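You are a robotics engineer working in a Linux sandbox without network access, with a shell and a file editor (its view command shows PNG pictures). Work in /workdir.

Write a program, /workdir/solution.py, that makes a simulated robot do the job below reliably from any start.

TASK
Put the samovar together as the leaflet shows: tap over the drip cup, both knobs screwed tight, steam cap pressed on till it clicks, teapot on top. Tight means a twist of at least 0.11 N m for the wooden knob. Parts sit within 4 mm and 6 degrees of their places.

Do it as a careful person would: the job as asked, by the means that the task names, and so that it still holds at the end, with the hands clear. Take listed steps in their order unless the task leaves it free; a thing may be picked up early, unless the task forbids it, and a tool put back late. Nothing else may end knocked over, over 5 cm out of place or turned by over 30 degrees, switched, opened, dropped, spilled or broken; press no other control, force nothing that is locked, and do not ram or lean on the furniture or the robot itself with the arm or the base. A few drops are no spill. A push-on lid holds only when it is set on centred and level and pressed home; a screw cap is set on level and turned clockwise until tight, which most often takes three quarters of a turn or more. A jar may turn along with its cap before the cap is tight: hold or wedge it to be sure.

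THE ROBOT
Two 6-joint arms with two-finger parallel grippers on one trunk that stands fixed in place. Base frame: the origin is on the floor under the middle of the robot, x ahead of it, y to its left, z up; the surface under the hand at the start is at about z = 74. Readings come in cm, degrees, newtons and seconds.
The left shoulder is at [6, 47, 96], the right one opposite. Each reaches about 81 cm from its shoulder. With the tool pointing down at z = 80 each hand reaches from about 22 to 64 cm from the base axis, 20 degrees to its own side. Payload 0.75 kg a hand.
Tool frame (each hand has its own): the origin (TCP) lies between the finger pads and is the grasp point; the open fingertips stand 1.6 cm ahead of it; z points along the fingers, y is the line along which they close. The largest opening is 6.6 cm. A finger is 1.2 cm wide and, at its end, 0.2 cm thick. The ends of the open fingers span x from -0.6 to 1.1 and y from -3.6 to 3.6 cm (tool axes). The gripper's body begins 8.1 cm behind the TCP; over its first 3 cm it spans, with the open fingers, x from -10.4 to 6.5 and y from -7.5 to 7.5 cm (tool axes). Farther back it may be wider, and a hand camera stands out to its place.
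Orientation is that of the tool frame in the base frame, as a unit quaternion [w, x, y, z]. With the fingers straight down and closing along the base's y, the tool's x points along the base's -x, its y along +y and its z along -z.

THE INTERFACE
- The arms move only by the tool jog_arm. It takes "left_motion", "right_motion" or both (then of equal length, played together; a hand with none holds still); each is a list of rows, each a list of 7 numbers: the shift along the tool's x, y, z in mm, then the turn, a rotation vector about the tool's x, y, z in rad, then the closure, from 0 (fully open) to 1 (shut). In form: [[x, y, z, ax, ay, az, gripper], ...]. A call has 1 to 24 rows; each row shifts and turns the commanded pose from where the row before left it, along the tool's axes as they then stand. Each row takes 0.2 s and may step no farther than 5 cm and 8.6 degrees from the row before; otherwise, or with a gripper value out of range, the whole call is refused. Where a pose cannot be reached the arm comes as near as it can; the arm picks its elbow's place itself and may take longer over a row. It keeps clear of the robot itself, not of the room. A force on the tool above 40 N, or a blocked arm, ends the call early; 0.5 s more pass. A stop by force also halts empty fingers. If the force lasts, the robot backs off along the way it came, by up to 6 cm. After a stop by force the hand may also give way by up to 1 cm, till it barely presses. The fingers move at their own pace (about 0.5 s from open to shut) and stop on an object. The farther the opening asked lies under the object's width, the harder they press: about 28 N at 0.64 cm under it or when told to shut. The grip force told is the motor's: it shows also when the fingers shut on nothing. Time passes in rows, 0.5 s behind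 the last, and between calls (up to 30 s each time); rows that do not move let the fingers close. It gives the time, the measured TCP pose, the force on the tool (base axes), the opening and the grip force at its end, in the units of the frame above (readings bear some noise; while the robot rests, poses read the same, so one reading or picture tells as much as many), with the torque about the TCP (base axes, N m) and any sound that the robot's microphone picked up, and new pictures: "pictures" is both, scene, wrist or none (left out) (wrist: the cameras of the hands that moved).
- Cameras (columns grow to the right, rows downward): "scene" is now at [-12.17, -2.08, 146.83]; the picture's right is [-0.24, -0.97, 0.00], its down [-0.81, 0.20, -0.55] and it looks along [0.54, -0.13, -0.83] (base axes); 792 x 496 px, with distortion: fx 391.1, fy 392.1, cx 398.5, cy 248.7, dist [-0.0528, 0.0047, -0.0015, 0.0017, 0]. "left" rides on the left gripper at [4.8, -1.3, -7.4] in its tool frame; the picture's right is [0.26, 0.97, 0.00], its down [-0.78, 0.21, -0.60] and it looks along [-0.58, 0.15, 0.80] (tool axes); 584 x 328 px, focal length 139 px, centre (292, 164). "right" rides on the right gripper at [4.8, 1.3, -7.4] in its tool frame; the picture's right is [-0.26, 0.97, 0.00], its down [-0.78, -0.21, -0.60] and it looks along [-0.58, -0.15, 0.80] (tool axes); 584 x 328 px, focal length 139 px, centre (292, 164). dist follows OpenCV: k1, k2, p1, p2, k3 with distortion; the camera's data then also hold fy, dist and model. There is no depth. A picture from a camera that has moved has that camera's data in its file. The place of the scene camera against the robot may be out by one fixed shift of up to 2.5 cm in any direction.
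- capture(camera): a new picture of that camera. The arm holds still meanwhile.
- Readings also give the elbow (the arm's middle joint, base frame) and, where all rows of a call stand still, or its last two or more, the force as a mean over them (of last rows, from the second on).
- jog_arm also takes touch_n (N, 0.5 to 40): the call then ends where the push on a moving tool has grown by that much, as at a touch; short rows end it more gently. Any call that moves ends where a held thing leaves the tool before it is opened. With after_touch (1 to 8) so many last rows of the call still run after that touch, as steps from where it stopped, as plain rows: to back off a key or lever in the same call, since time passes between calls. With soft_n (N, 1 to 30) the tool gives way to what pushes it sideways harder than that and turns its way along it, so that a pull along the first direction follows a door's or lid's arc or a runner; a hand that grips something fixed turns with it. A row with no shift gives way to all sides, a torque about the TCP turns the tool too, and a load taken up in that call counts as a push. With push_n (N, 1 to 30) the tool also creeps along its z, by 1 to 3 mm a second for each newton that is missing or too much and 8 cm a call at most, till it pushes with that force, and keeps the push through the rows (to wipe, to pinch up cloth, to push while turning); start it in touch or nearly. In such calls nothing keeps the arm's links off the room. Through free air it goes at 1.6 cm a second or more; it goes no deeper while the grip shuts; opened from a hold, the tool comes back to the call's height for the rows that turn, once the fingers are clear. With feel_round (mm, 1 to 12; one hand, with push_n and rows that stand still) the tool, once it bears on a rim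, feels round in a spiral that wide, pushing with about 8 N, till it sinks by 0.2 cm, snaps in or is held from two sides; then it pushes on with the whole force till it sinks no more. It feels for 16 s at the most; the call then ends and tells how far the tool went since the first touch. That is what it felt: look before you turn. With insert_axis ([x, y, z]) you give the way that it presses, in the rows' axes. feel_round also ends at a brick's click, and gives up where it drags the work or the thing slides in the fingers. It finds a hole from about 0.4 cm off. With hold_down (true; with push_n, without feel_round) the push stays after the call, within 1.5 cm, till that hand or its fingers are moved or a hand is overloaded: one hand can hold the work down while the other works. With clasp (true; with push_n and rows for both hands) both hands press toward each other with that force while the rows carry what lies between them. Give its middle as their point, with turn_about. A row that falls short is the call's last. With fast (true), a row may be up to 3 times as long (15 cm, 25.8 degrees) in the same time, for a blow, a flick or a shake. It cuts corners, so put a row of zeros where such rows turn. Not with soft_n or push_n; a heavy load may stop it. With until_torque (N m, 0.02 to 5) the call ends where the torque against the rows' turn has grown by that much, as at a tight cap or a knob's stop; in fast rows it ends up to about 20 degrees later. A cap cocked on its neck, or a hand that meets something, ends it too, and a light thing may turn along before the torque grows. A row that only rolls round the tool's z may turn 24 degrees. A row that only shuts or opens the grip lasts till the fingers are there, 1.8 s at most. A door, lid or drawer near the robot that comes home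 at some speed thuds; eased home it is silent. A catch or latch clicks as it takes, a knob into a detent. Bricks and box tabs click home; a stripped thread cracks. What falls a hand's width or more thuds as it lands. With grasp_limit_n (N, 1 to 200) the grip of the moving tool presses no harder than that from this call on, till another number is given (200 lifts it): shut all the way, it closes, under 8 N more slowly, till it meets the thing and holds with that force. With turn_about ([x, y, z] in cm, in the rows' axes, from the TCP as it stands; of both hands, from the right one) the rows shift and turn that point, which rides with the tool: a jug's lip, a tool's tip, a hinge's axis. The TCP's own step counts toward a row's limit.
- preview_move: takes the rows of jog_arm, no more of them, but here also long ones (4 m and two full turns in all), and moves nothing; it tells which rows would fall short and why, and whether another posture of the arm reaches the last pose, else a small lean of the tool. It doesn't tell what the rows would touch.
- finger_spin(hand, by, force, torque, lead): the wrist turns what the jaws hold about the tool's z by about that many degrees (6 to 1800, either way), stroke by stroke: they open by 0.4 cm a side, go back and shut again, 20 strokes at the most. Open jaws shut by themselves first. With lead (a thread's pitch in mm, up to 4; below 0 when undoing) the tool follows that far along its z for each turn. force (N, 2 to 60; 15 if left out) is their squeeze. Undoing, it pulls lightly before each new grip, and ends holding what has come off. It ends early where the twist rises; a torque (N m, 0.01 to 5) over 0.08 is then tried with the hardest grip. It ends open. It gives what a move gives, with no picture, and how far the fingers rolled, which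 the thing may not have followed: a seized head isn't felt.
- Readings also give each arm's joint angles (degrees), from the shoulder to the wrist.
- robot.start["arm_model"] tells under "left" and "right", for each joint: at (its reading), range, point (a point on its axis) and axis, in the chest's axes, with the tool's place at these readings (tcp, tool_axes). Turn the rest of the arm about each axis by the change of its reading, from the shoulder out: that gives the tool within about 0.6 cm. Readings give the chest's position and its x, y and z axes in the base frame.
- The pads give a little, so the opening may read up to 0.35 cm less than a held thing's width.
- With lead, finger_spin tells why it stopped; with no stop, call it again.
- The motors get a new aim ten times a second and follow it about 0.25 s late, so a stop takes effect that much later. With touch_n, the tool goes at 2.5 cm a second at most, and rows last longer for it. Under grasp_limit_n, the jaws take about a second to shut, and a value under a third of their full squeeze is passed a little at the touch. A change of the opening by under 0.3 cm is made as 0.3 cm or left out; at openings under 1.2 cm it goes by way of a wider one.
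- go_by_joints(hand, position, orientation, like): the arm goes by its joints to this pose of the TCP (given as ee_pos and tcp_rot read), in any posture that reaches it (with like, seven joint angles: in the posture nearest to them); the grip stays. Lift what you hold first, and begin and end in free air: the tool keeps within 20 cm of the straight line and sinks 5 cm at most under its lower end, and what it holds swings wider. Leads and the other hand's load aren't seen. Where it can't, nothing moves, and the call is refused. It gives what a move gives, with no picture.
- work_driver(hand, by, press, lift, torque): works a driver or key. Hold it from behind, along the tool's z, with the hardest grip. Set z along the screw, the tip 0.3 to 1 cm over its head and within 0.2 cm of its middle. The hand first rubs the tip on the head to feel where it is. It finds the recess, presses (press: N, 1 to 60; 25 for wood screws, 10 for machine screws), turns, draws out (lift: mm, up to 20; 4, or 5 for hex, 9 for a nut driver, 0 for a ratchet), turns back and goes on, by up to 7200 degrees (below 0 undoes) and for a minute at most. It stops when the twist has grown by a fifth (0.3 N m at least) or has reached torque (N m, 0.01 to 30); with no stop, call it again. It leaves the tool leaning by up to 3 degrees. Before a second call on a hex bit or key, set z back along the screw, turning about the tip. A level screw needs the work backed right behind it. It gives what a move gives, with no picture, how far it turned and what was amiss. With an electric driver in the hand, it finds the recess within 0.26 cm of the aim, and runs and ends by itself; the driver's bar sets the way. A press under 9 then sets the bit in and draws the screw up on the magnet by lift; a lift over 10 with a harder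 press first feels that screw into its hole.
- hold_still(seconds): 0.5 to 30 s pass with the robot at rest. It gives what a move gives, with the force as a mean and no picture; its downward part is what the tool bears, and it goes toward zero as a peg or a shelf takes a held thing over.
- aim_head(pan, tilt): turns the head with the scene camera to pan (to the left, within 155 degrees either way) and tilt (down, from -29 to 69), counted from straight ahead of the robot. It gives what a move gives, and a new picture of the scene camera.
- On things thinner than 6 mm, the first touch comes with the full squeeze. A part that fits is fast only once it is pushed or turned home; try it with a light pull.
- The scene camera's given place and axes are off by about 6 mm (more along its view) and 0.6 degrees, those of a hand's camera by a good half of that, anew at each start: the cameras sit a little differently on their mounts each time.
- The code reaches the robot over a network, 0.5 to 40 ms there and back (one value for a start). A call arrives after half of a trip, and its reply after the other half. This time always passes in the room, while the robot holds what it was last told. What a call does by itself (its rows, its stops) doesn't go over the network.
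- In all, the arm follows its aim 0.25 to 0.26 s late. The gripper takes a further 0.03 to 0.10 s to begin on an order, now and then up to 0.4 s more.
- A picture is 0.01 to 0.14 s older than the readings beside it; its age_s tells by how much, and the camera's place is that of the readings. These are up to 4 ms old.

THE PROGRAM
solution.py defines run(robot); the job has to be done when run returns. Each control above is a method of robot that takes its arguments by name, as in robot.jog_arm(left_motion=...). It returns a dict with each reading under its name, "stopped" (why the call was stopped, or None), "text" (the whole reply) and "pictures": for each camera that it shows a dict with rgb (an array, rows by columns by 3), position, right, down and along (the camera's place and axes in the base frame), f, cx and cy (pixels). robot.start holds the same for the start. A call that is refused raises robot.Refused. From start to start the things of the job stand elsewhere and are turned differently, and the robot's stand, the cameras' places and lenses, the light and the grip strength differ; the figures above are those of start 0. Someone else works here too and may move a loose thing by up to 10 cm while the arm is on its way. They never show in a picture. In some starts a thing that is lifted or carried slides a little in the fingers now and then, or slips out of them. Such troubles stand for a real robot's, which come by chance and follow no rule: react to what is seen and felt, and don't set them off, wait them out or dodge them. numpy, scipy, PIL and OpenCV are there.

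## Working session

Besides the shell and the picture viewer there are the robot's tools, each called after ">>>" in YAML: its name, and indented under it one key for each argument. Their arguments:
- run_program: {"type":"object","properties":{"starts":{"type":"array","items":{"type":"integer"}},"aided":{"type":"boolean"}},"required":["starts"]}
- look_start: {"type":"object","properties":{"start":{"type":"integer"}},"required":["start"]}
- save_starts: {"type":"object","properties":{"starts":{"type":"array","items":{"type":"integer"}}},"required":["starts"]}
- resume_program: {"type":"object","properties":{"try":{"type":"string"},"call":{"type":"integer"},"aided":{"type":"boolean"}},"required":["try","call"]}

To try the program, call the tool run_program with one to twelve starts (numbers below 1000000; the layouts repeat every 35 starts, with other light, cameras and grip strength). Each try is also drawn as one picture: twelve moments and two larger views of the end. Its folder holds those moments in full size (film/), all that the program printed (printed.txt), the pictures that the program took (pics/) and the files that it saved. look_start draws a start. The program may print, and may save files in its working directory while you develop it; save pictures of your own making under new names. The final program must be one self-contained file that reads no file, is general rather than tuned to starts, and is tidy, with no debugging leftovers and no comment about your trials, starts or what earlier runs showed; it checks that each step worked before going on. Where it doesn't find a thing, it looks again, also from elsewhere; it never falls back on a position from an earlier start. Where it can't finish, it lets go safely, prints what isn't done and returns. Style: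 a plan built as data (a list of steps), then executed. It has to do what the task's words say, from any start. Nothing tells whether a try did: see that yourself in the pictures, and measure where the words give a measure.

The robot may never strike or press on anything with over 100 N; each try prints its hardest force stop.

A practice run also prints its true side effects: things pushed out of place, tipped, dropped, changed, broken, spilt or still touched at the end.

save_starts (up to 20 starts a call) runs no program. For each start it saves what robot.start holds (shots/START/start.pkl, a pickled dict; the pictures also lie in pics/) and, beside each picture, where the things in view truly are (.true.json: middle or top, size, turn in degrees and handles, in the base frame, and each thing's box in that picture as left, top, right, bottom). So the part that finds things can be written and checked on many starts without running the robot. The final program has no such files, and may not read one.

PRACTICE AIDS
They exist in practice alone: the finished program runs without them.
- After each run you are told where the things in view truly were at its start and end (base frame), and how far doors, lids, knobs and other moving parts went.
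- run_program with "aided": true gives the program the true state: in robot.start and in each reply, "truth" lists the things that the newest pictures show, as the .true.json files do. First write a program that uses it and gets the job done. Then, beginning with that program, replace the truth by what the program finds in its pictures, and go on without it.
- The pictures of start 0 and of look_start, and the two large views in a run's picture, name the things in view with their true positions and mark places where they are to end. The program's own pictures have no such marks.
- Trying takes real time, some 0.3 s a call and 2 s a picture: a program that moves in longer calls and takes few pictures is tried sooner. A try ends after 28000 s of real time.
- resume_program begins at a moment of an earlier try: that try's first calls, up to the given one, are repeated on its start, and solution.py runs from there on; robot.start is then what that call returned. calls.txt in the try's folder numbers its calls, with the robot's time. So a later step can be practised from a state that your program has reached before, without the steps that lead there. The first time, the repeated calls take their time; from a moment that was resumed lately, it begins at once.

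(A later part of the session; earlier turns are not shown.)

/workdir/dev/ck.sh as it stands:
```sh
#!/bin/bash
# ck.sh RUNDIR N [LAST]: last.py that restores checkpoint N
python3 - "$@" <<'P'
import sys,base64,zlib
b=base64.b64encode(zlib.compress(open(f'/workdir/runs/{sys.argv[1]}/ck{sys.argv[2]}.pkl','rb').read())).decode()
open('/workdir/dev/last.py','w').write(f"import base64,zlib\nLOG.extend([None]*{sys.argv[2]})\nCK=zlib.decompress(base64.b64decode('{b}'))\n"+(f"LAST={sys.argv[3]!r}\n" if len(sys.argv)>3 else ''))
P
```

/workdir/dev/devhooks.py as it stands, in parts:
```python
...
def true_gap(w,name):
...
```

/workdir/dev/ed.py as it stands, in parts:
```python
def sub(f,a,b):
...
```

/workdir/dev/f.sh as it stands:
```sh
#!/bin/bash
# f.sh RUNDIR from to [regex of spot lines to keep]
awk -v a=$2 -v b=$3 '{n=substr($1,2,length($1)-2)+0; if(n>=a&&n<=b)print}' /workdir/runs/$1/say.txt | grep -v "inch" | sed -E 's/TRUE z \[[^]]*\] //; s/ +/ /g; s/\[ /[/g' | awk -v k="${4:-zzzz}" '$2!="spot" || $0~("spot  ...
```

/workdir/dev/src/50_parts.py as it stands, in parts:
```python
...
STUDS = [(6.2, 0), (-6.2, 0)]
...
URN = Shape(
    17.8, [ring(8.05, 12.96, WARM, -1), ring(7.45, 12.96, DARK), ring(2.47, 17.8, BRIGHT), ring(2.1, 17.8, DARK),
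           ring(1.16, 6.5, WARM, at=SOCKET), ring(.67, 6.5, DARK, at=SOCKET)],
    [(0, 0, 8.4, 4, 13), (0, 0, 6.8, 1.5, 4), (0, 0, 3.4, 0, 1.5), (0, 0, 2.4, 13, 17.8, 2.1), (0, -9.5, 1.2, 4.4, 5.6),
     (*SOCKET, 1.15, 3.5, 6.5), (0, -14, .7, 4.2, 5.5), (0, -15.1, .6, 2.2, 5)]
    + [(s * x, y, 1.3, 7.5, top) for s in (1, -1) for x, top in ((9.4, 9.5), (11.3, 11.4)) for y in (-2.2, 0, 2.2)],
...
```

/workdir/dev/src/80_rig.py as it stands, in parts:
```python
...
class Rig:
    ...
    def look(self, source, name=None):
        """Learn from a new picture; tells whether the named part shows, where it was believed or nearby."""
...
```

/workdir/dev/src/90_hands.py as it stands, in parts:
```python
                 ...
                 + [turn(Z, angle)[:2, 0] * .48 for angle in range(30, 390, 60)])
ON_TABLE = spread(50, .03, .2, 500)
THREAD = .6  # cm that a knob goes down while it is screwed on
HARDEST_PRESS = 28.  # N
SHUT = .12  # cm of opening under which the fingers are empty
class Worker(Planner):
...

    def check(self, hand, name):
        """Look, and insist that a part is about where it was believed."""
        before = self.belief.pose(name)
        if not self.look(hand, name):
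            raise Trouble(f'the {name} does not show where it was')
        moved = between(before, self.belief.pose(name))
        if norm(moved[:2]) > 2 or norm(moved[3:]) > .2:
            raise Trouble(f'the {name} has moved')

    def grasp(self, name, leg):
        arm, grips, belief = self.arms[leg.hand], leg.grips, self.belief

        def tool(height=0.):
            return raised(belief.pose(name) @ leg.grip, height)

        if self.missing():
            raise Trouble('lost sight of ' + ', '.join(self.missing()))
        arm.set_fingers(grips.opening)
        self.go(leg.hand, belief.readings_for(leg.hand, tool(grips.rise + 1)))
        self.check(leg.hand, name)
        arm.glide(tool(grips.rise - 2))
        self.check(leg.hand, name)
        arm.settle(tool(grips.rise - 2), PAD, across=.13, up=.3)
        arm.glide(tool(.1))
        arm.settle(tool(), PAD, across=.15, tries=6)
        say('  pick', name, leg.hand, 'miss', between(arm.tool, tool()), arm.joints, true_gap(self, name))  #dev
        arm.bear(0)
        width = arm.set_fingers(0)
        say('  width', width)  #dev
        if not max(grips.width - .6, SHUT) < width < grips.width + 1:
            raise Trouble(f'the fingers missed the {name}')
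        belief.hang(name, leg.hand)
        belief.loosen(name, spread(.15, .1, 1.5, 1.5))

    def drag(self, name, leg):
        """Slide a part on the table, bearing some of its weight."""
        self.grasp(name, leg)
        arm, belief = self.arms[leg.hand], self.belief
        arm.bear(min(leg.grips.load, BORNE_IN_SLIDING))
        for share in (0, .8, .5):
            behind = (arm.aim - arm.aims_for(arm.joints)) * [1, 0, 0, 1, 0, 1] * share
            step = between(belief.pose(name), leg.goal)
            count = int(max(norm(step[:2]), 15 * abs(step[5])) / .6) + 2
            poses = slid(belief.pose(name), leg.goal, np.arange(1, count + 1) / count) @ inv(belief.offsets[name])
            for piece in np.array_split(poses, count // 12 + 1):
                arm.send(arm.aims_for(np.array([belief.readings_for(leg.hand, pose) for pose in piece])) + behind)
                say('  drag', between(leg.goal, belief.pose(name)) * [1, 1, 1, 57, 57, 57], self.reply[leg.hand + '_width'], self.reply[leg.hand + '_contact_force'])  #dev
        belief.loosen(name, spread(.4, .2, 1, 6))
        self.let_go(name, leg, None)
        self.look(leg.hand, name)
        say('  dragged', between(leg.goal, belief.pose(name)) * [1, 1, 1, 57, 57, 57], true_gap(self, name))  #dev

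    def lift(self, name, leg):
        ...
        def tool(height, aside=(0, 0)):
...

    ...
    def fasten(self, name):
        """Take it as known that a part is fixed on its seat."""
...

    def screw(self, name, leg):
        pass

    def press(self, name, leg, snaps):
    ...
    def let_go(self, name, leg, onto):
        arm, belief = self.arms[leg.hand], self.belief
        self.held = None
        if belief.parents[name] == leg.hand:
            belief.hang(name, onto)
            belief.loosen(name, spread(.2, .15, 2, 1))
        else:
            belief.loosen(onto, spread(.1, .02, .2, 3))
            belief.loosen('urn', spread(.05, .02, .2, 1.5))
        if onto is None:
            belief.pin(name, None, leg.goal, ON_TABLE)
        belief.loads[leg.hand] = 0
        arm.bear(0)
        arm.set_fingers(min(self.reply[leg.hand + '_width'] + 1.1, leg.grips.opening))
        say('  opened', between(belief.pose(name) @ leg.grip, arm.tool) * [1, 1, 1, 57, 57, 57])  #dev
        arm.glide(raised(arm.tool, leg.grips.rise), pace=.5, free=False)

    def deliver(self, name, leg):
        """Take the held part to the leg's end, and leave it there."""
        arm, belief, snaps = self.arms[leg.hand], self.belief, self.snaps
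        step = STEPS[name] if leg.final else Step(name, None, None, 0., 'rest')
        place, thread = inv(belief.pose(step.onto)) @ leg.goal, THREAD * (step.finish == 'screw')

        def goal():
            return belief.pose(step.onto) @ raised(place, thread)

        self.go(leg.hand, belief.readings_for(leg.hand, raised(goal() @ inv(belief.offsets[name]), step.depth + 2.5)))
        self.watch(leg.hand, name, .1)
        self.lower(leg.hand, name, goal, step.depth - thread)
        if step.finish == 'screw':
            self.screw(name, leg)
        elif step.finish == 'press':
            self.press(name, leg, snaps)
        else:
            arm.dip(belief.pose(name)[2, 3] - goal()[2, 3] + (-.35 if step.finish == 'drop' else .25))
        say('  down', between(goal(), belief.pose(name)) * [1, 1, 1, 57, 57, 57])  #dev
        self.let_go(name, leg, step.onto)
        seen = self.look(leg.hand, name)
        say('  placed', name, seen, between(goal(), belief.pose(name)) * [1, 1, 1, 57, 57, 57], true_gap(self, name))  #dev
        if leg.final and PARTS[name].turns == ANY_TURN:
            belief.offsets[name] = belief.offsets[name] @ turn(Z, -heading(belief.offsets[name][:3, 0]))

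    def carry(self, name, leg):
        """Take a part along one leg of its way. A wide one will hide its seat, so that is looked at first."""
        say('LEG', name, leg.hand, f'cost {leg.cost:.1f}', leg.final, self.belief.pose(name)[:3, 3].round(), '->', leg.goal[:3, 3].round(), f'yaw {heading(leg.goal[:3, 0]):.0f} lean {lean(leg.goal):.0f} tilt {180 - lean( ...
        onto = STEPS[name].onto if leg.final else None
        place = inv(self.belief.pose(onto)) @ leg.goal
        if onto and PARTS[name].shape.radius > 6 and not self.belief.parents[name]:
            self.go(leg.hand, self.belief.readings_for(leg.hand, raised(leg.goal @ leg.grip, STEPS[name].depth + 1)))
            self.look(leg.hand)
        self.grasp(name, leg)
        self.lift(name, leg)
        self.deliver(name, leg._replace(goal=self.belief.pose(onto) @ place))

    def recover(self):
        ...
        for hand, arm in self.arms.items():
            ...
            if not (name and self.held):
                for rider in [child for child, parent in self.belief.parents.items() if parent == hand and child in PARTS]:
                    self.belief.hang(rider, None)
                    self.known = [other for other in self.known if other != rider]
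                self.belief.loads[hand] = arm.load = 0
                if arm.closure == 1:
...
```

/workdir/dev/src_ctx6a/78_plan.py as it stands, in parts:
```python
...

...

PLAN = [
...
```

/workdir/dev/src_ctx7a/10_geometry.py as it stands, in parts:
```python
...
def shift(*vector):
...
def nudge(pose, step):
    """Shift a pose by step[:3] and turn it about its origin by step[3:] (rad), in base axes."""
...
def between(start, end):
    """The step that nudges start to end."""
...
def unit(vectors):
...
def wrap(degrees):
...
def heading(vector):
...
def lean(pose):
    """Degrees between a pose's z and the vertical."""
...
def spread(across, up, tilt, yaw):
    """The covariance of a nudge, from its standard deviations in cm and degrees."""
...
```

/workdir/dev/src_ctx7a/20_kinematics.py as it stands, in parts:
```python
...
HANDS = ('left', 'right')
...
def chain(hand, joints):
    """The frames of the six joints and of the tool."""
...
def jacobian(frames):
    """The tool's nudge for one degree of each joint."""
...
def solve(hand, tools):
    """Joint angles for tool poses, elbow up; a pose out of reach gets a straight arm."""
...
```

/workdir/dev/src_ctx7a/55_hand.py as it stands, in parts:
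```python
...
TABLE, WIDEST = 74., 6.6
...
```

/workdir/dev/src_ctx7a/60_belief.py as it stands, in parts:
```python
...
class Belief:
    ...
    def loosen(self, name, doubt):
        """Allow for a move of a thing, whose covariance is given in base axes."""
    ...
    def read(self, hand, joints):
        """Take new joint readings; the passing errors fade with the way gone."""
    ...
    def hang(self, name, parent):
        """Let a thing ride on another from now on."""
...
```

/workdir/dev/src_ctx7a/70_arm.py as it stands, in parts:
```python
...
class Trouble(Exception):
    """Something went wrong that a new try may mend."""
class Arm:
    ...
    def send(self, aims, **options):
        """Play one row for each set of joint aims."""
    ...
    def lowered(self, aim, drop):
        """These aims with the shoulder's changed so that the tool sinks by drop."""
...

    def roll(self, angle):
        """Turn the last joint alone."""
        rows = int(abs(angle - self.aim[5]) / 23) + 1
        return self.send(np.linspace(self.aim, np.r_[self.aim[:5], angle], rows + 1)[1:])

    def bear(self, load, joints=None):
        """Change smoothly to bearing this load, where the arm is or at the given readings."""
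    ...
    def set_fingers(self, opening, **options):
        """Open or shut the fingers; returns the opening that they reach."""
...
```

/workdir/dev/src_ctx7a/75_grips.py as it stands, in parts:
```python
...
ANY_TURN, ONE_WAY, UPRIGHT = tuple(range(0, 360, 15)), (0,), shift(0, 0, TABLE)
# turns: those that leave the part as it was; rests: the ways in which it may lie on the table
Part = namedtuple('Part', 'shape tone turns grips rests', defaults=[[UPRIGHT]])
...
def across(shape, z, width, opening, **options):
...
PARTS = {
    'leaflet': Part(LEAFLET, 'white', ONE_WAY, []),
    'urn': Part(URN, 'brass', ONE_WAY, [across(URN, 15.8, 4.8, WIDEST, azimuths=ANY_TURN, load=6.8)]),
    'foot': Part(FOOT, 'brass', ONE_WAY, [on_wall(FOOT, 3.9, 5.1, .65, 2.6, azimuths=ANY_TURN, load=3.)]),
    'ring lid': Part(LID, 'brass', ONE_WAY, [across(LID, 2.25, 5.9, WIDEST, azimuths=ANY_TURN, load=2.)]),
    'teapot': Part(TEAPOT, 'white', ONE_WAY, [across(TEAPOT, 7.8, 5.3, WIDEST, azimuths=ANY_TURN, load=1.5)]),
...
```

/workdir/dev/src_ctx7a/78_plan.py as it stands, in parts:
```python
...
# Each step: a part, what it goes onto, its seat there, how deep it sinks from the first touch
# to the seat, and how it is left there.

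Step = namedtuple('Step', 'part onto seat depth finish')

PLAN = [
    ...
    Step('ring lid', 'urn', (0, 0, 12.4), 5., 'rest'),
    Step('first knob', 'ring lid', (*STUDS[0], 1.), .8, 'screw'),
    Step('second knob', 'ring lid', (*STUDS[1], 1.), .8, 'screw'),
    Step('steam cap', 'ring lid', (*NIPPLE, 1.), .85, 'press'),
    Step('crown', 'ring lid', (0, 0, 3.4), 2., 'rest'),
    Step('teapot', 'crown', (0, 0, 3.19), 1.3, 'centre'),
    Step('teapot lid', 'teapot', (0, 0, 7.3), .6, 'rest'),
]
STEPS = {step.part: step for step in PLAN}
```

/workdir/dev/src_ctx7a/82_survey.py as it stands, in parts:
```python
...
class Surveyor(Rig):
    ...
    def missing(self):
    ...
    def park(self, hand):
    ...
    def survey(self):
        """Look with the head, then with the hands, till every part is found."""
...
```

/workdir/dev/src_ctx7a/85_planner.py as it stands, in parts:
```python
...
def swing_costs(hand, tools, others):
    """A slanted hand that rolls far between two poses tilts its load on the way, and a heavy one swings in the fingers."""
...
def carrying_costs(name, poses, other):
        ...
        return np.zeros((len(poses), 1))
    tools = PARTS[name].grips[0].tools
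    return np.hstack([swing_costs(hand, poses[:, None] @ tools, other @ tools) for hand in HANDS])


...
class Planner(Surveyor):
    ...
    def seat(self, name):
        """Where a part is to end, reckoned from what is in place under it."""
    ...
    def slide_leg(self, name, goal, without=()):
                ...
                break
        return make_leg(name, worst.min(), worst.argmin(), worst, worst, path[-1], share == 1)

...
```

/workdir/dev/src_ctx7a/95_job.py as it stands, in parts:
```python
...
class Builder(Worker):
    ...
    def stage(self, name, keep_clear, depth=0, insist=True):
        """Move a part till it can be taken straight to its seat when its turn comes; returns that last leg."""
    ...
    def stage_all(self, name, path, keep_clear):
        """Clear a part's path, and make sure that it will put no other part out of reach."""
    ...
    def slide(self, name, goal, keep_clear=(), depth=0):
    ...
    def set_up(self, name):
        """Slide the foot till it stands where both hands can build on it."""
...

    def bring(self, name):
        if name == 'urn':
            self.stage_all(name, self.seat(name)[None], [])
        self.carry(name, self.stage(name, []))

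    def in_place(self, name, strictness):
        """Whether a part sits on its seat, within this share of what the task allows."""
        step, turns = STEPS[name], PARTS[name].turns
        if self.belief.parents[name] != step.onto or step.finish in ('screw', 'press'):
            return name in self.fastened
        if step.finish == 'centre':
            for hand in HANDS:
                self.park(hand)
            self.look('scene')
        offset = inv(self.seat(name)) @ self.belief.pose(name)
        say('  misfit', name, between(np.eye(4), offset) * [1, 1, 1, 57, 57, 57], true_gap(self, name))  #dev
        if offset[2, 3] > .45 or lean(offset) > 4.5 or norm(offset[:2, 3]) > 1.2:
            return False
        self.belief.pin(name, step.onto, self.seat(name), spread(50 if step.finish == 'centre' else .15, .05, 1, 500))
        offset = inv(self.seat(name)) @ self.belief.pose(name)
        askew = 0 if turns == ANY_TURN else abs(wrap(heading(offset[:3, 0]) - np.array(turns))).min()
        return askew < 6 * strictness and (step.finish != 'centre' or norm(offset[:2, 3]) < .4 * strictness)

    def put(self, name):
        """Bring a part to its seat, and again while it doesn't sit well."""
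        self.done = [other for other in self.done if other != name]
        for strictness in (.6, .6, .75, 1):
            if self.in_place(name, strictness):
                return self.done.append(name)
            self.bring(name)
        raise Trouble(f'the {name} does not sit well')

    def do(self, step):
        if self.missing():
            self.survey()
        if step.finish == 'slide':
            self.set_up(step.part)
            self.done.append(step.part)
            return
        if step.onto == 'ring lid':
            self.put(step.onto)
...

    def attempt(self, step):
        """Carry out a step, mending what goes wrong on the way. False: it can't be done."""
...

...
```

```bash
cd /workdir/dev
cat > /tmp/ed3.py <<'E'
exec(open('/workdir/dev/ed.py').read())
sub('90_hands.py','''    def screw(self, name, leg):
        pass
''','''    def screw(self, name, leg, free_turn):
        """Turn a knob on its stud: by whole strokes for free_turn degrees, then little by little till it is tight.

        The twist would turn the lid along, so the hand leans the other way as it grows.
        """
        arm, lid = self.arms[leg.hand], self.belief.pose(STEPS[name].onto)
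        self.fasten(name)
        arm.bear(-SCREW_PUSH)
        against = unit(np.cross(Z, arm.tool[:3, 3] - lid[:3, 3]))
        leaning = np.linalg.solve(jacobian(chain(leg.hand, arm.joints)), np.r_[against, 0, 0, 0])
        easy, turned, twists, twist = arm.aim, 0, [], 0
        while twist < TIGHT:
            if turned > MOST_TURN:
                raise Trouble(f'the {name} does not get tight')
            if arm.aim[5] > STROKE - (60 if twist > RISING else 5):
                arm.send(np.r_[easy[:5], arm.aim[5] - 7 * twist][None])
                arm.set_fingers(leg.grips.width + .8)
                arm.roll(-STROKE)
                easy = arm.lowered(arm.aim, PITCH * (twist < RISING))
                arm.send(easy[None])
                arm.set_fingers(0)
            step = min(STROKE - arm.aim[5], 3 if twist > RISING else max(free_turn - turned, 8))
            if step > 8:
                arm.roll(arm.aim[5] + step, until_torque=2 * TIGHT)
            else:
                arm.send(np.r_[(easy + leaning * LEAN_PER_TWIST * twist * (twist > RISING))[:5], arm.aim[5] + step][None])
            turned += step
            twists.append(self.reply[leg.hand + '_wrist_torque'][2])
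            twist = np.mean(twists[-3:]) - min(np.median(twists), .05)
            if twist > RISING or step > 8: say(f'  TURN {turned:.0f} {twists[-1]} {twist:.3f}', self.reply[leg.hand + '_contact_force'], arm.tool[:3, 3] - self.belief.pose(name)[:3, 3])  #dev
        self.fastened.append(name)
''')
sub('90_hands.py','''THREAD = .6  # cm that a knob goes down while it is screwed on
''','''THREAD, PITCH = .6, .1  # cm that a knob goes down while it is screwed on, and in one turn
STROKE = 170.  # degrees that the wrist rolls either way
FREE_TURN, MOST_TURN = 1800, 2900  # degrees
RISING, TIGHT = .04, .155  # N m beyond the wrist's friction
LEAN_PER_TWIST = 1.8  # cm for a N m
SCREW_PUSH = 1.5  # N
''')
sub('70_arm.py','''    def roll(self, angle):''','''    def roll(self, angle, **options):''')
sub('70_arm.py','''np.r_[self.aim[:5], angle], rows + 1)[1:])''','''np.r_[self.aim[:5], angle], rows + 1)[1:], **options)''')
sub('90_hands.py','''            self.screw(name, leg)
''','''            self.screw(name, leg, FREE_TURN)
''')
# check / grasp: forget what is missed
sub('90_hands.py','''        if not self.look(hand, name):
            raise Trouble(f'the {name} does not show where it was')
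''','''        if not self.look(hand, name) and not self.belief.parents[name]:
            self.forget(name)
            raise Trouble(f'the {name} does not show where it was')
''')
sub('90_hands.py','''            raise Trouble(f'the fingers missed the {name}')
''','''            self.forget(name)
            raise Trouble(f'the fingers missed the {name}')
''')
sub('90_hands.py','''    def check(self, hand, name):
        """Look, and insist that a part is about where it was believed."""
''','''    def forget(self, name):
        """Give up what is believed of a part, so that it is searched for anew."""
        self.belief.hang(name, None)
        self.known = [other for other in self.known if other != name]

    def check(self, hand, name):
        """Look, and insist that a part on the table is about where it was believed."""
''')
sub('90_hands.py','''                for rider in [child for child, parent in self.belief.parents.items() if parent == hand and child in PARTS]:
                    self.belief.hang(rider, None)
                    self.known = [other for other in self.known if other != rider]
''','''                for rider in [child for child, parent in self.belief.parents.items() if parent == hand and child in PARTS]:
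                    self.forget(rider)
''')
# drag on whatever bears it
sub('90_hands.py','''        """Slide a part on the table, bearing some of its weight."""
        self.grasp(name, leg)
        arm, belief = self.arms[leg.hand], self.belief
''','''        """Slide or turn a part where it stands, bearing some of its weight."""
        arm, belief, under = self.arms[leg.hand], self.belief, self.belief.parents[name]
        place = inv(belief.pose(under)) @ leg.goal
        self.grasp(name, leg)
        leg = leg._replace(goal=belief.pose(under) @ place)
''')
sub('90_hands.py','''        belief.loosen(name, spread(.4, .2, 1, 6))
        self.let_go(name, leg, None)
''','''        belief.loosen(name, spread(.1, .1, 1, 2) if under else spread(.4, .2, 1, 6))
        self.let_go(name, leg, under)
''')
sub('90_hands.py','''    def carry(self, name, leg):''','''    def screw_on(self, name, leg):
        """Finish a knob that was left on its stud."""
        self.grasp(name, leg)
        self.screw(name, leg, 0)
        self.let_go(name, leg, STEPS[name].onto)
        self.look(leg.hand, name)

    def carry(self, name, leg):''')
sub('75_grips.py','''[across(URN, 15.8, 4.8, WIDEST, azimuths=ANY_TURN, load=6.8)]),''','''[across(URN, 15.8, 4.8, WIDEST, azimuths=ANY_TURN, load=6.8),
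                                        across(URN, 17.2, 4.8, WIDEST, azimuths=ANY_TURN, tilts=(0, 15, 30), load=NO_LIFTING)]),''')
sub('75_grips.py','''# turns: those''','''NO_LIFTING = 99.  # the load of a grip that serves only to slide or turn a part
# turns: those''')
sub('85_planner.py','''    tools = PARTS[name].grips[0].tools
    return np.hstack([swing_costs(hand, poses[:, None] @ tools, other @ tools) for hand in HANDS])''','''    return np.hstack([swing_costs(hand, poses[:, None] @ grips.tools, other @ grips.tools)
                      for hand, grips in itertools.product(HANDS, PARTS[name].grips)])''')
s=open('/workdir/dev/src/95_job.py').read()
a=s.index("    def bring(self, name):");b=s.index("    def attempt(self, step):")
s=s[:a]+'''    def bring(self, name):
        if name == 'urn':
            self.stage_all(name, self.seat(name)[None], [])
        on_its_stud = STEPS[name].finish == 'screw' and self.belief.parents[name] == STEPS[name].onto
        (self.screw_on if on_its_stud else self.carry)(name, self.stage(name, []))

    def seated(self, name):
        """Whether a part is down on its seat, however it is turned."""
        step = STEPS[name]
        if self.belief.parents[name] != step.onto or step.finish in ('screw', 'press'):
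            return name in self.fastened
        if step.finish == 'centre':
            for hand in HANDS:
                self.park(hand)
            self.look('scene')
        offset = inv(self.seat(name)) @ self.belief.pose(name)
        say('  misfit', name, between(np.eye(4), offset) * [1, 1, 1, 57, 57, 57], true_gap(self, name))  #dev
        if offset[2, 3] > .45 or lean(offset) > 4.5 or norm(offset[:2, 3]) > 1.2:
            return False
        self.belief.pin(name, step.onto, self.seat(name), spread(50 if step.finish == 'centre' else .15, .05, 1, 500))
        return True

    def better_pose(self, name, strictness):
        """Where a seated part ought to be; None if it is there within this share of what the task allows."""
        pose, turns = self.belief.pose(name), PARTS[name].turns
        offset = inv(self.seat(name)) @ pose
        askew = 0 if turns == ANY_TURN else min(wrap(heading(offset[:3, 0]) - np.array(turns)), key=abs)
        aside = (self.seat(name) - pose)[:2, 3] * (STEPS[name].finish == 'centre')
        if abs(askew) > 6 * strictness or norm(aside) > .4 * strictness:
            return nudge(pose, np.r_[aside, 0, 0, 0, -np.radians(askew)])
        return None

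    def put(self, name):
        """Bring a part to its seat, and set it right there."""
        self.done = [other for other in self.done if other != name]
        for strictness in (.55, .55, .65, .8, 1):
            if not self.seated(name):
                self.bring(name)
            elif self.better_pose(name, strictness) is not None:
                self.slide(name, self.better_pose(name, strictness), depth=2)
            else:
                return self.done.append(name)
        raise Trouble(f'the {name} does not sit well')

    def do(self, step):
        if self.missing():
            self.survey()
        if step.finish == 'slide':
            self.set_up(step.part)
            self.done.append(step.part)
            return
        if step.onto == 'ring lid':
            for name in ('urn', 'tap key', 'ring lid'):
                self.put(name)
        self.put(step.part)

'''+s[b:]
open('/workdir/dev/src/95_job.py','w').write(s)
E
python3 /tmp/ed3.py; grep -n "PAD =" src/*; grep -n "def jacobian" -A8 src/20_kinematics.py; grep -n "def torques" -A8 src/20_kinematics.py
```

```text
src/55_hand.py:5:PAD = np.array([.15, 0, .8])
24:def jacobian(frames):
25-    """The tool's nudge for one degree of each joint."""
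26-    axes = np.array([frame[:3, :3] @ axis for frame, axis in zip(frames, JOINT_AXES)])
27-    levers = frames[-1][:3, 3] - np.array([frame[:3, 3] for frame in frames[:6]])
28-    return np.radians(np.hstack([np.cross(axes, levers), axes]).T)
29-
30-
31-def solve(hand, tools):
32-    """Joint angles for tool poses, elbow up; a pose out of reach gets a straight arm."""
44:def torques(hand, joints, load):
45-    """What the arm's weight and a load (N) at the tool put on each joint, in N m."""
46-    frames = chain(hand, joints)
47-    weights = [(2, 8.85), (3, 7.65), (6, 2.45 + load)]
48-    return np.stack([sum(weight * np.cross(frames[at][..., :3, 3] - frames[k][..., :3, 3], frames[k][..., :3, :3] @ axis)[..., 2]
49-                         for at, weight in weights if at > k) for k, axis in enumerate(JOINT_AXES)], -1) / 100
50-
51-
52-def leeway(joints):
```

```bash
cd /workdir/dev; cat > /tmp/ed4.py <<'E'
exec(open('/workdir/dev/ed.py').read())
sub('85_planner.py','worst.min(), worst.argmin(), worst','worst.min(), worst.min(0).argmin(), worst')
sub('90_hands.py','FREE_TURN, MOST_TURN = 1800, 2900','FREE_TURN, MOST_TURN = 1950, 2900')
sub('90_hands.py','max(free_turn - turned, 8))\n            if step > 8:','max(free_turn - turned, 6))\n            if step > 6:')
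sub('90_hands.py','twist > RISING or step > 8: say','twist > RISING or step > 6: say')
sub('90_hands.py','''            if turned > MOST_TURN:
''','''            if turned > MOST_TURN:
                self.belief.hang(name, leg.hand)
                self.held = name, leg
''')
E
python3 /tmp/ed4.py; ./build.sh main.py last.py; python3 -c "
exec(open('lib.py').read())
print([len(g.tools) for g in PARTS['urn'].grips])"
```

```text
[312, 120]
```

>>> resume_program:
  try: "024_start72"
  call: 402
  aided: true

```text
start 72: the program ran to its end; ended at 1365 s after 471 calls; force stops 0; side effects: none; picture: runs/026_start72/film.png
truly, at the start (base frame, cm): samovar foot middle [49.6, -2.6, 77.1], turned -88.0 degrees; ash pan middle [32.8, -11.9, 75.0], turned 178.0 degrees; iron grate middle [36.8, -23.7, 75.4], turned -104.0 degrees; samovar urn middle [50.0, 19.9, 82.9], turned -12.0 degrees; ring lid middle [50.8, -21.4, 75.7], turned -88.0 degrees; samovar crown middle [54.7, -38.9, 76.2], turned -33.0 degrees; small teapot middle [33.4, -41.8, 77.9], turned -105.0 degrees; small teapot lid middle [25.4, -24.1, 75.6], turned 157.0 degrees; tap key middle [29.8, 22.7, 77.1], turned 121.0 degrees; wooden knob middle [22.4, -5.9, 75.2], turned -169.0 degrees; wooden knob middle [30.1, 10.4, 75.2], turned 43.0 degrees; steam cap middle [24.3, -13.5, 75.0], turned 35.0 degrees; key block middle [30.0, 31.0, 75.1], turned -90.0 degrees
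truly, at the end (base frame, cm): samovar foot middle [32.2, -0.3, 77.1], turned -88.0 degrees; samovar urn middle [34.3, -0.1, 88.3], turned -90.0 degrees; ring lid middle [38.0, 0.0, 93.5], turned -89.0 degrees; samovar crown middle [38.1, 0.0, 97.4], turned -23.0 degrees; small teapot middle [38.2, 0.1, 102.3], turned -91.0 degrees; small teapot lid middle [38.3, 0.2, 107.2], turned 68.0 degrees; tap key middle [25.8, -0.1, 86.7], turned 90.0 degrees; wooden knob middle [38.1, -6.2, 94.6], turned 66.0 degrees; wooden knob middle [37.9, 6.2, 94.6], turned -129.0 degrees; steam cap middle [32.2, -0.1, 93.9], turned 35.0 degrees; key block middle [30.0, 31.0, 75.1], turned -90.0 degrees
```

```bash
cd /workdir/dev; grep -E "TURN|STOPPED|TROUBLE|placed|misfit|LEG|SLIDE|poke|sunk|press|SOUND|drag|UNSEEN|STEP" ../runs/026_start72/say.txt | sed -E 's/TRUE z \[[^]]*\] //; s/ +/ /g; s/\[ /[/g' | grep -vE "misfit (urn|tap)" | cut -c1-165; cat ../runs/026_start72/printed.txt
```

```text
[402] STEP first knob t 698.8
[402] misfit ring lid [-0.07 0.06 -0. 0.22 0.25 0.03] c [38.2, 0.0, 93.5] tilt 0 yaw -88.0 belief-err [-0.09 0.02 -0.01]
[402] LEG first knob right cost 0.4 True [46. -54. 74.] -> [38. -6. 93.] yaw -133 lean 0 tilt 0
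[420] UNSEEN in hand first knob
[434] poke [0.02 -0.6 ] True [-0.12 -0.66 0.11 -0.47 0.49 0.1 ] c [38.3, -6.9, 95.4] tilt 1 yaw 60.0 belief-err [-0.03 0.05 -0.11]
[436] UNSEEN in hand first knob
[447] poke [0. 0.] True [0.01 0.01 -0.03 -0.16 -0.06 -0.13] c [38.5, -6.3, 95.2] tilt 0 yaw 60.0 belief-err [-0.09 0.12 -0.06]
[447] sunk 0.21
[449] TURN 196 0.06 0.010 [0.8, 0.7, 1.6] [-0.23 0.05 3.74]
[455] TURN 536 0.04 0.000 [1.4, 2.0, 1.4] [-0.12 0.03 3.71]
[461] TURN 876 0.01 -0.003 [1.7, 2.3, 5.7] [-0.15 0.09 3.75]
[467] TURN 1216 0.0 -0.008 [-1.1, -1.6, 0.0] [-0.2 0.05 3.71]
[473] TURN 1556 0.07 -0.013 [0.7, 1.2, -0.3] [-0.25 0.06 3.67]
[479] TURN 1896 0.02 0.000 [-1.5, -0.5, 0.1] [-0.3 0.04 3.66]
[485] TURN 1950 0.04 0.003 [-1.4, -1.4, 0.7] [-0.03 -0.04 3.46]
[519] TURN 2154 0.14 0.053 [-0.6, -0.3, 0.2] [-0.34 0.14 3.53]
[520] TURN 2157 0.16 0.093 [-3.9, -2.9, 0.0] [-0.37 0.13 3.53]
[521] TURN 2160 0.18 0.130 [-3.8, -3.5, 0.3] [-0.38 0.14 3.53]
[522] TURN 2163 0.21 0.148 [-4.1, -4.2, 0.0] [-0.39 0.15 3.53]
[523] TURN 2166 0.2 0.157 [-3.7, -3.2, -0.1] [-0.32 0.26 3.53]
[527] placed first knob True [0. 0.01 -0.61 -0.13 -0.13 44.77] c [38.1, -6.3, 94.6] tilt 0 yaw 63.0 belief-err [-0.11 0.13 -0.04]
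[527] STEP second knob t 864.6
[527] misfit ring lid [-0.04 0.1 0.01 0.24 0.24 -3.25] c [38.3, -0.1, 93.5] tilt 0 yaw -92.0 belief-err [-0.12 0.12 -0.01]
[527] LEG second knob left cost 0.5 True [42. 40. 74.] -> [38. 6. 93.] yaw 58 lean 0 tilt 0
[547] UNSEEN in hand second knob
[549] UNSEEN in hand second knob
[558] poke [0.02 0.6 ] True [0.1 0.48 -0.05 0.28 0.07 -0.04] c [38.5, 6.8, 95.4] tilt 1 yaw -134.0 belief-err [-0.11 -0.08 -0.25]
[560] UNSEEN in hand second knob
[570] poke [0. 0.] True [0.07 -0.14 -0.02 0.21 0.15 0.19] c [38.5, 6.1, 95.2] tilt 0 yaw -134.0 belief-err [-0.13 -0. -0.04]
[570] sunk 0.18
[572] TURN 128 0.0 0.000 [-2.0, 3.1, -3.4] [0.3 -0.1 3.7]
[578] TURN 468 0.04 0.000 [0.5, -0.2, 1.0] [0.41 -0.18 3.77]
[584] TURN 808 -0.02 0.007 [1.0, -1.7, 0.4] [0.46 -0.2 3.9 ]
[590] TURN 1148 0.0 0.007 [-0.9, 0.9, -0.2] [0.48 -0.14 3.76]
[596] TURN 1488 0.03 0.003 [0.6, 0.7, -0.7] [0.46 -0.12 3.81]
[602] TURN 1828 0.01 0.008 [1.6, -2.6, 5.1] [0.47 -0.12 3.68]
[608] TURN 1950 0.06 0.023 [-1.6, 1.7, -0.9] [0.32 -0.13 3.46]
[642] TURN 2154 0.09 0.043 [0.6, -0.6, 0.6] [0.48 -0.07 3.37]
[648] TURN 2157 0.15 0.073 [-0.8, 2.9, -1.3] [0.41 -0.16 3.54]
[649] TURN 2160 0.16 0.103 [3.2, -3.6, 6.9] [0.44 -0.16 3.51]
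[650] TURN 2163 0.12 0.113 [-0.5, 1.6, -0.5] [0.44 -0.16 3.52]
[651] TURN 2166 0.16 0.117 [2.8, -2.4, 3.8] [0.46 -0.18 3.52]
[652] TURN 2169 0.17 0.120 [4.9, -4.8, 5.3] [0.49 -0.2 3.48]
[653] TURN 2172 0.22 0.153 [3.1, -2.8, 2.4] [0.49 -0.2 3.48]
[654] TURN 2175 0.2 0.162 [1.1, -1.5, 1.8] [0.49 -0.21 3.48]
[658] placed second knob True [-0.25 0.35 -1.46 0.02 1.52 -149.22] c [38.9, 6.1, 94.6] tilt 0 yaw -140.0 belief-err [-0.08 0.45 -0.89]
[658] STEP steam cap t 1040.5
[658] misfit ring lid [-0.09 -0.03 -0.01 0.17 -0. -9.36] c [37.9, -0.1, 93.5] tilt 0 yaw -100.0 belief-err [0.12 0.19 -0.03]
[658] SLIDE ring lid left cost 1.0 True [38.02 0.09 91.77] yaw -100 -> [38.02 0.09 91.77] yaw -90 tilt 10
[669] drag [0.02 0.01 0.29 0.06 -0.11 -0.3 ] 5.77 [-1.8, 1.5, -2.8]
[670] drag [-0.01 0.03 0.41 0.06 -0.02 0.07] 5.77 [-1.4, 2.1, -3.7]
[671] drag [-0.01 0.01 0.57 0.03 -0.04 0.11] 5.77 [-1.9, 3.6, -3.2]
[675] dragged [0.06 0.09 0.05 0.3 0.22 0.59] c [38.0, 0.0, 93.5] tilt 0 yaw -89.0 belief-err [0.06 0.18 0.02]
[675] misfit ring lid [-0.17 0.02 0.05 -0.06 0.31 0.54] c [38.0, 0.0, 93.5] tilt 0 yaw -89.0 belief-err [0.06 0.18 0.02]
[675] LEG steam cap right cost 1.9 True [24. -13. 74.] -> [32. 0. 93.] yaw 0 lean 0 tilt 0
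[707] poke [0. 0.] True [-0.02 -0.06 0.24 -0.73 0.52 -0.05] c [32.2, 0.0, 94.0] tilt 0 yaw 35.0 belief-err [-0.01 -0.02 0.1 ]
[707] sunk 0.61
[708] press 3.1 95.08736949415774
[709] press 6.73 95.07644267111989
[710] press 6.27 95.07644267111989
[711] press 13.33 95.05441254715909
[712] press 10.84 95.0565652804553
[713] press 12.24 95.0565652804553
[714] SOUND heard: snap
[714] press 14.66 94.99757460048727
[718] placed steam cap False [-0. 0. 0. -0. 0.29 -89.53] c [32.2, -0.1, 93.9] tilt 0 yaw 35.0 belief-err [-0.03 0.08 -0.05]
[718] STEP crown t 1134.7
[718] misfit ring lid [-0.11 -0. 0.04 -0.08 0.17 0.9 ] c [38.0, 0.0, 93.5] tilt 0 yaw -89.0 belief-err [-0.03 0.05 0. ]
[718] LEG crown right cost 0.6 True [55. -39. 74.] -> [38. 0. 95.] yaw 16 lean 0 tilt 10
[750] poke [0. 0.] True [-0.19 0.57 1.32 0.28 0.24 0.2 ] c [37.8, 0.4, 99.2] tilt 6 yaw -20.0 belief-err [-0.06 0.22 -0.44]
[750] sunk 0.68
[764] placed crown True [0.05 0.06 -0.08 2.54 0.02 0.08] c [38.0, -0.1, 97.4] tilt 0 yaw -23.0 belief-err [-0.03 0.23 -0.03]
[764] misfit crown [-0.06 0.05 -0.08 -0.01 2.54 0.01] c [38.0, -0.1, 97.4] tilt 0 yaw -23.0 belief-err [-0.03 0.23 -0.03]
[764] STEP teapot t 1203.0
[764] LEG teapot right cost 1.2 True [33. -42. 74.] -> [38. -0. 98.] yaw -90 lean 1 tilt 31
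[791] poke [0. 0.] True [0.17 0.1 0.35 -0.79 0.47 0.15] c [38.3, -0.1, 102.7] tilt 1 yaw -90.0 belief-err [-0.18 0.05 -0.04]
[791] sunk 0.95
[804] placed teapot True [0.52 0.41 0.08 -0.83 -0.91 0.47] c [38.5, 0.2, 102.3] tilt 0 yaw -89.0 belief-err [-0.03 0.07 0.09]
[807] misfit teapot [-0.38 0.46 -0. 0.72 -1.23 0.73] c [38.5, 0.2, 102.3] tilt 0 yaw -89.0 belief-err [-0.1 0.04 0.02]
[807] SLIDE teapot left cost 0.4 True [38.4 0.34 98.37] yaw -89 -> [37.94 -0.04 98.37] yaw -90 tilt 30
[820] drag [0.23 0.1 0.06 -0.31 0.23 0.66] 5.64 [0.4, 0.0, -1.2]
[821] drag [0.04 0.01 0.08 -0.17 0.1 -0.33] 5.64 [0.3, 1.8, -3.1]
[822] drag [0.03 0.01 0.09 -0.19 0.12 -0.28] 5.64 [-1.4, 1.0, -2.5]
[826] dragged [0.04 0.15 0.05 0.13 0.41 -0.74] c [38.1, -0.1, 102.3] tilt 0 yaw -91.0 belief-err [-0.12 0.11 0.07]
[829] misfit teapot [-0.09 -0.01 0.06 0.07 -0.77 -0.71] c [38.1, -0.1, 102.3] tilt 0 yaw -91.0 belief-err [-0.17 0.06 0.08]
[829] STEP teapot lid t 1297.6
[829] LEG teapot lid right cost 1.5 True [25. -24. 74.] -> [38. 0. 106.] yaw -90 lean 0 tilt 30
[858] poke [0. 0.] True [0.04 0.03 0.04 -0.65 0.24 0.41] c [38.1, -0.1, 107.3] tilt 0 yaw 68.0 belief-err [-0.09 0.14 0.06]
[858] sunk 0.56
[871] placed teapot lid True [0.18 0.23 -0.02 -1.03 -0.09 0.27] c [38.3, 0.2, 107.2] tilt 0 yaw 68.0 belief-err [-0.13 0.05 0.1 ]
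[871] misfit teapot lid [-0.23 0.18 -0.02 0.09 -1.03 0. ] c [38.3, 0.2, 107.2] tilt 0 yaw 68.0 belief-err [-0.13 0.05 0.1 ]
```

View /workdir/runs/026_start72/film.png

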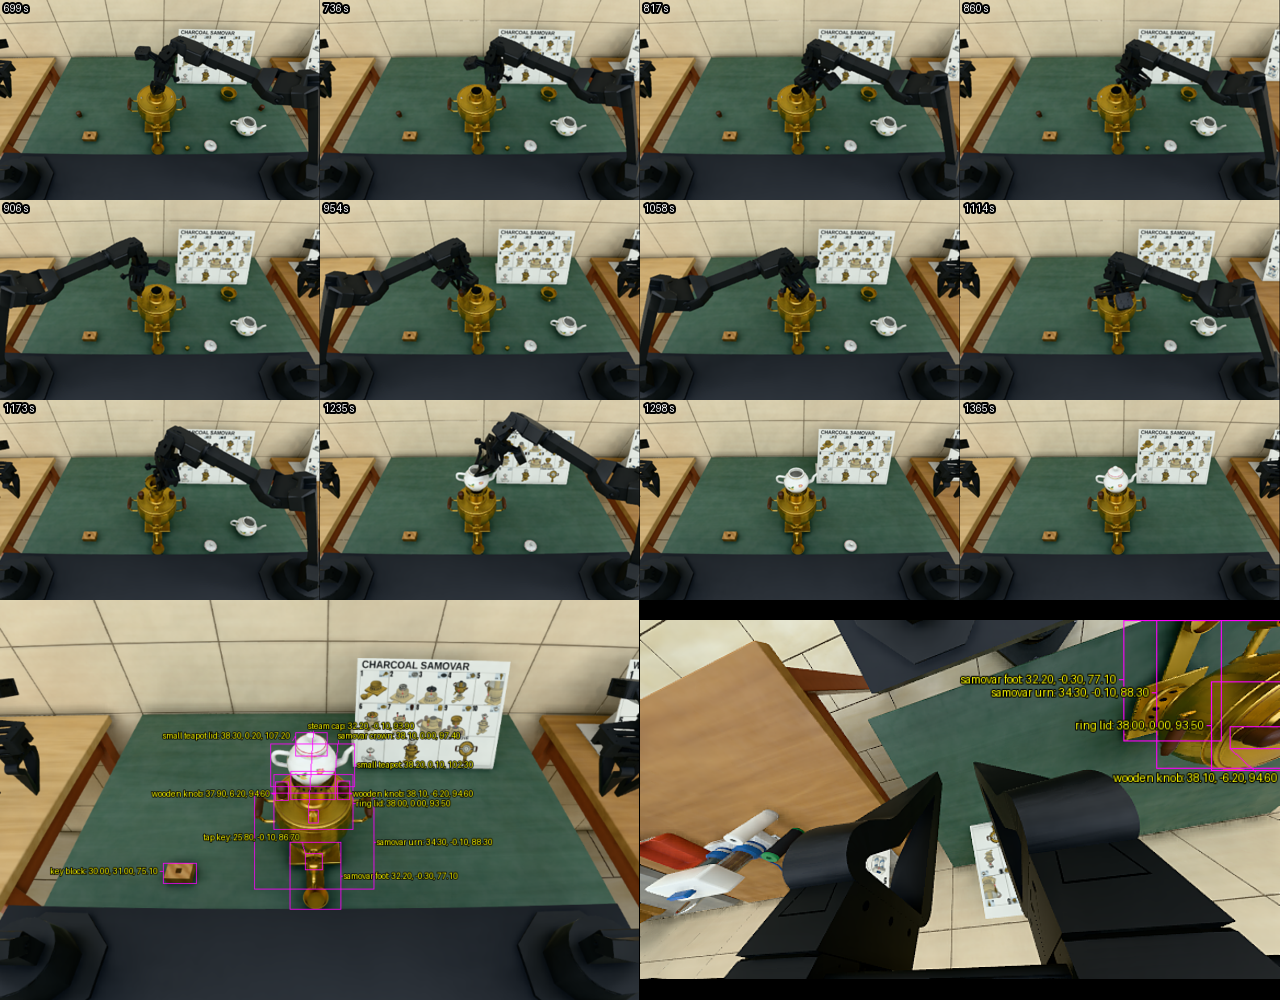

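```bash
cd /workdir/dev; ./f.sh 026_start72 728 764 "crown|urn|ring lid" 175; ./f.sh 026_start72 783 804 "teapot o|teapot B|crown" 175 | grep -v "teapot lid"; ./f.sh 026_start72 850 871 "zzz" 175
```

```text
[729] width 0.28
[732] spot crown ok d14 sh0.89 n58/59 sur1.0 [-0.04 -0.1 -0.18] [0.1 -0.2 -0. ] true-fit [-0.06 -0.14 0.16] yaw -36 tilt 1
[732] in hand [-0.13 -0.04 0.22 0.11 0.14 0.31] c [54.9, -39.0, 79.4] tilt 1 yaw -36.0 belief-err [0.07 0.14 -0.1 ]
[735] spot crown ok d14 sh0.72 n58/59 sur0.2 [0. -0.03 -0.09] [-0.3 -0.3 0. ] true-fit [-0.06 -0.04 0.18] yaw -35 tilt 1
[735] spot ring lid ok d22 sh0.92 n68/67 sur0.2 [-0.09 0.02 0.07] [0. 0. 0.] true-fit [0.12 -0.07 -0.06] yaw 0 tilt 0
[737] spot crown ok d14 sh0.77 n58/58 sur0.1 [0.01 -0.02 -0.04] [-0.4 -0.1 0. ] true-fit [-0.04 0.01 0.17] yaw -36 tilt 1
[737] spot ring lid ok d21 sh0.87 n66/66 sur0.0 [-0.01 0.02 0.02] [-0. 0. -0.] true-fit [0.07 -0.07 -0.01] yaw 0 tilt 0
[742] dip 0.2 0.06 F -0.06
[743] dip 0.4 0.36 F -1.03
[744] dip 0.6 0.36 F 0.15
[745] dip 0.8 0.65 F 0.91
[746] dip 1.0 0.65 F 1.43
[747] dip 1.2 0.89 F 2.37
[748] dip 1.4 0.89 F 3.53
[749] dip 1.6 0.94 F 4.83
[750] dip 1.8 1.12 F 5.01
[750] poke [0. 0.] True [-0.19 0.57 1.32 0.28 0.24 0.2 ] c [37.8, 0.4, 99.2] tilt 6 yaw -20.0 belief-err [-0.06 0.22 -0.44]
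[750] sunk 0.68
[753] dip 0.2 0.14 F -0.3
[754] dip 0.4 0.23 F 0.52
[755] dip 0.6 0.60 F 0.26
[756] dip 0.8 0.60 F 1.23
[757] dip 1.0 0.63 F 3.11
[758] dip 1.2 0.68 F 4.91
[759] dip 1.4 0.67 F 5.71
[760] dip 1.6 0.67 F 6.95
[760] down [0.07 0.58 -0.09 0.26 0.34 0.06]
[762] opened [0.08 0.2 0.31 0.81 -0.21 0.21]
[764] spot ring lid ok d21 sh0.90 n92/90 sur0.1 [0.02 0.03 0.05] [-0. -0.1 0. ] true-fit [0.05 -0.09 -0.05] yaw 1 tilt 0
[764] spot urn ok d33 sh0.74 n29/28 sur0.3 [-0. -0.04 -0.01] [0.3 -0. -0.1] true-fit [0.12 -0.01 0.04] yaw 0 tilt 0
[764] spot crown ok d18 sh0.49 n60/63 sur2.6 [-0.02 -0.55 0.05] [2.1 -0.5 -0. ] true-fit [0.02 -0.19 0.02] yaw -38 tilt 0
[764] placed crown True [0.05 0.06 -0.08 2.54 0.02 0.08] c [38.0, -0.1, 97.4] tilt 0 yaw -23.0 belief-err [-0.03 0.23 -0.03]
[764] misfit crown [-0.06 0.05 -0.08 -0.01 2.54 0.01] c [38.0, -0.1, 97.4] tilt 0 yaw -23.0 belief-err [-0.03 0.23 -0.03]
[764] STEP teapot t 1203.0
[764] LEG teapot right cost 1.2 True [33. -42. 74.] -> [38. -0. 98.] yaw -90 lean 1 tilt 31
[784] spot teapot ok d18 sh0.75 n154/154 sur0.0 [0. -0. 0.01] [-0. -0.1 0. ] true-fit [0.08 -0.1 -0.06] yaw -0 tilt 1
[786] dip 0.2 0.50 F -3.93
[787] dip 0.4 0.54 F -2.24
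[788] dip 0.6 0.77 F -2.19
[789] dip 0.8 0.98 F -1.88
[790] dip 1.0 0.99 F -0.96
[791] dip 1.2 1.56 F -2.51
[791] poke [0. 0.] True [0.17 0.1 0.35 -0.79 0.47 0.15] c [38.3, -0.1, 102.7] tilt 1 yaw -90.0 belief-err [-0.18 0.05 -0.04]
[791] sunk 0.95
[792] dip 0.2 0.27 F -1.16
[793] dip 0.4 0.26 F -0.52
[794] dip 0.6 0.25 F 1.48
[795] dip 0.8 0.26 F 3.09
[796] dip 1.0 0.27 F 3.97
[797] dip 1.2 0.28 F 6.41
[798] dip 1.4 0.27 F 6.62
[799] dip 1.6 0.28 F 7.92
[800] dip 1.8 0.28 F 9.87
[800] down [0.45 0.55 0.08 -0.21 0.52 0.36]
[802] opened [0.06 -0.03 0.04 0.38 0.38 -0.17]
[804] spot teapot ok d21 sh0.68 n175/174 sur0.4 [0.03 -0.13 0.06] [-0.7 -1.5 0.2] true-fit [0.06 -0.07 -0.15] yaw -0 tilt 0
[804] placed teapot True [0.52 0.41 0.08 -0.83 -0.91 0.47] c [38.5, 0.2, 102.3] tilt 0 yaw -89.0 belief-err [-0.03 0.07 0.09]
[854] dip 0.2 0.01 F 0.9
[855] dip 0.4 0.34 F -0.56
[856] dip 0.6 0.73 F -1.65
[857] dip 0.8 0.73 F -0.13
[858] dip 1.0 0.87 F -0.19
[858] poke [0. 0.] True [0.04 0.03 0.04 -0.65 0.24 0.41] c [38.1, -0.1, 107.3] tilt 0 yaw 68.0 belief-err [-0.09 0.14 0.06]
[858] sunk 0.56
[859] dip 0.2 -0.00 F 1.22
[860] dip 0.4 0.03 F 2.43
[861] dip 0.6 0.04 F 3.77
[862] dip 0.8 0.01 F 6.19
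[863] dip 1.0 0.02 F 6.47
[864] dip 1.2 0.03 F 7.46
[865] dip 1.4 0.03 F 8.83
[866] dip 1.6 0.05 F 10.2
[867] dip 1.8 0.05 F 10.89
[867] down [0.31 0.37 -0. -0.49 0.21 0.27]
[869] opened [-0.02 -0.02 0.18 0.75 -0.16 0.38]
[871] placed teapot lid True [0.18 0.23 -0.02 -1.03 -0.09 0.27] c [38.3, 0.2, 107.2] tilt 0 yaw 68.0 belief-err [-0.13 0.05 0.1 ]
[871] misfit teapot lid [-0.23 0.18 -0.02 0.09 -1.03 0. ] c [38.3, 0.2, 107.2] tilt 0 yaw 68.0 belief-err [-0.13 0.05 0.1 ]
```

```bash
cd /workdir/dev; df -h /workdir | tail -1; du -sh ../runs; cat > /tmp/ed5.py <<'E'
exec(open('/workdir/dev/ed.py').read())
sub('90_hands.py','''        easy, turned, twists, twist = arm.aim, 0, [], 0
''','''        stud, easy, turned, twists, twist = arm.tool[:3, 3], arm.aim, 0, [], 0
''')
sub('90_hands.py','''            turned += step
''','''            turned += step
            easy = easy + leaning * ((stud - arm.tool[:3, 3]) @ against) * min(step / 60, .6)
''')
sub('90_hands.py','''            belief.loosen(onto, spread(.1, .02, .2, 3))
            belief.loosen('urn', spread(.05, .02, .2, 1.5))
''','''            belief.loosen(onto, spread(.1, .02, .2, 5))
            belief.loosen('urn', spread(.05, .02, .2, 2))
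            belief.pin(name, leg.hand, shift((arm.tool @ inv(leg.grip) - belief.pose(name))[:3, 3]) @ belief.pose(name), HELD_BY)
''')
sub('90_hands.py','''ON_TABLE = spread(50, .03, .2, 500)
''','''ON_TABLE, HELD_BY = spread(50, .03, .2, 500), spread(.2, 50, 500, 500)
RELEASE_HEIGHTS = {'drop': .35, 'rest': .1, 'centre': .1, 'stand': -.15}  # cm over the seat
''')
sub('90_hands.py',"Step(name, None, None, 0., 'rest')","Step(name, None, None, 0., 'stand')")
sub('90_hands.py',"arm.dip(belief.pose(name)[2, 3] - goal()[2, 3] + (-.35 if step.finish == 'drop' else .25))","arm.dip(belief.pose(name)[2, 3] - goal()[2, 3] - RELEASE_HEIGHTS[step.finish], resistance=3)")
sub('90_hands.py',"        seen = self.look(leg.hand, name)\n","        seen = self.look(leg.hand, step.onto if name in self.fastened else name)\n")
sub('90_hands.py','''        self.let_go(name, leg, STEPS[name].onto)
        self.look(leg.hand, name)
''','''        self.let_go(name, leg, STEPS[name].onto)
        self.look(leg.hand, STEPS[name].onto)
''')
sub('78_plan.py','''# to the seat, and how it is left there.

Step = namedtuple('Step', 'part onto seat depth finish')
''','''# to the seat, how it is left there, and the parts that this may shift, which are checked again afterwards.

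Step = namedtuple('Step', 'part onto seat depth finish disturbs', defaults=[()])
BODY = ('urn', 'tap key', 'ring lid')
''')
sub('78_plan.py',"(*STUDS[0], 1.), .8, 'screw')","(*STUDS[0], 1.), .8, 'screw', BODY)")
sub('78_plan.py',"(*STUDS[1], 1.), .8, 'screw')","(*STUDS[1], 1.), .8, 'screw', BODY)")
sub('78_plan.py',".85, 'press')",".85, 'press', BODY)")
sub('78_plan.py',"(0, 0, 7.3), .6, 'rest')","(0, 0, 7.3), .6, 'rest', ('teapot',))")
sub('95_job.py','''        if step.onto == 'ring lid':
            for name in ('urn', 'tap key', 'ring lid'):
                self.put(name)
        self.put(step.part)
''','''        for name in (step.part, *step.disturbs):
            self.put(name)
''')
E
python3 /tmp/ed5.py; echo > last.py; ./build.sh main.py last.py; cp -r src src_ctx7b
```

```text
/dev/vda        252G  3.1G   79G   4% /
1.5G	../runs
```

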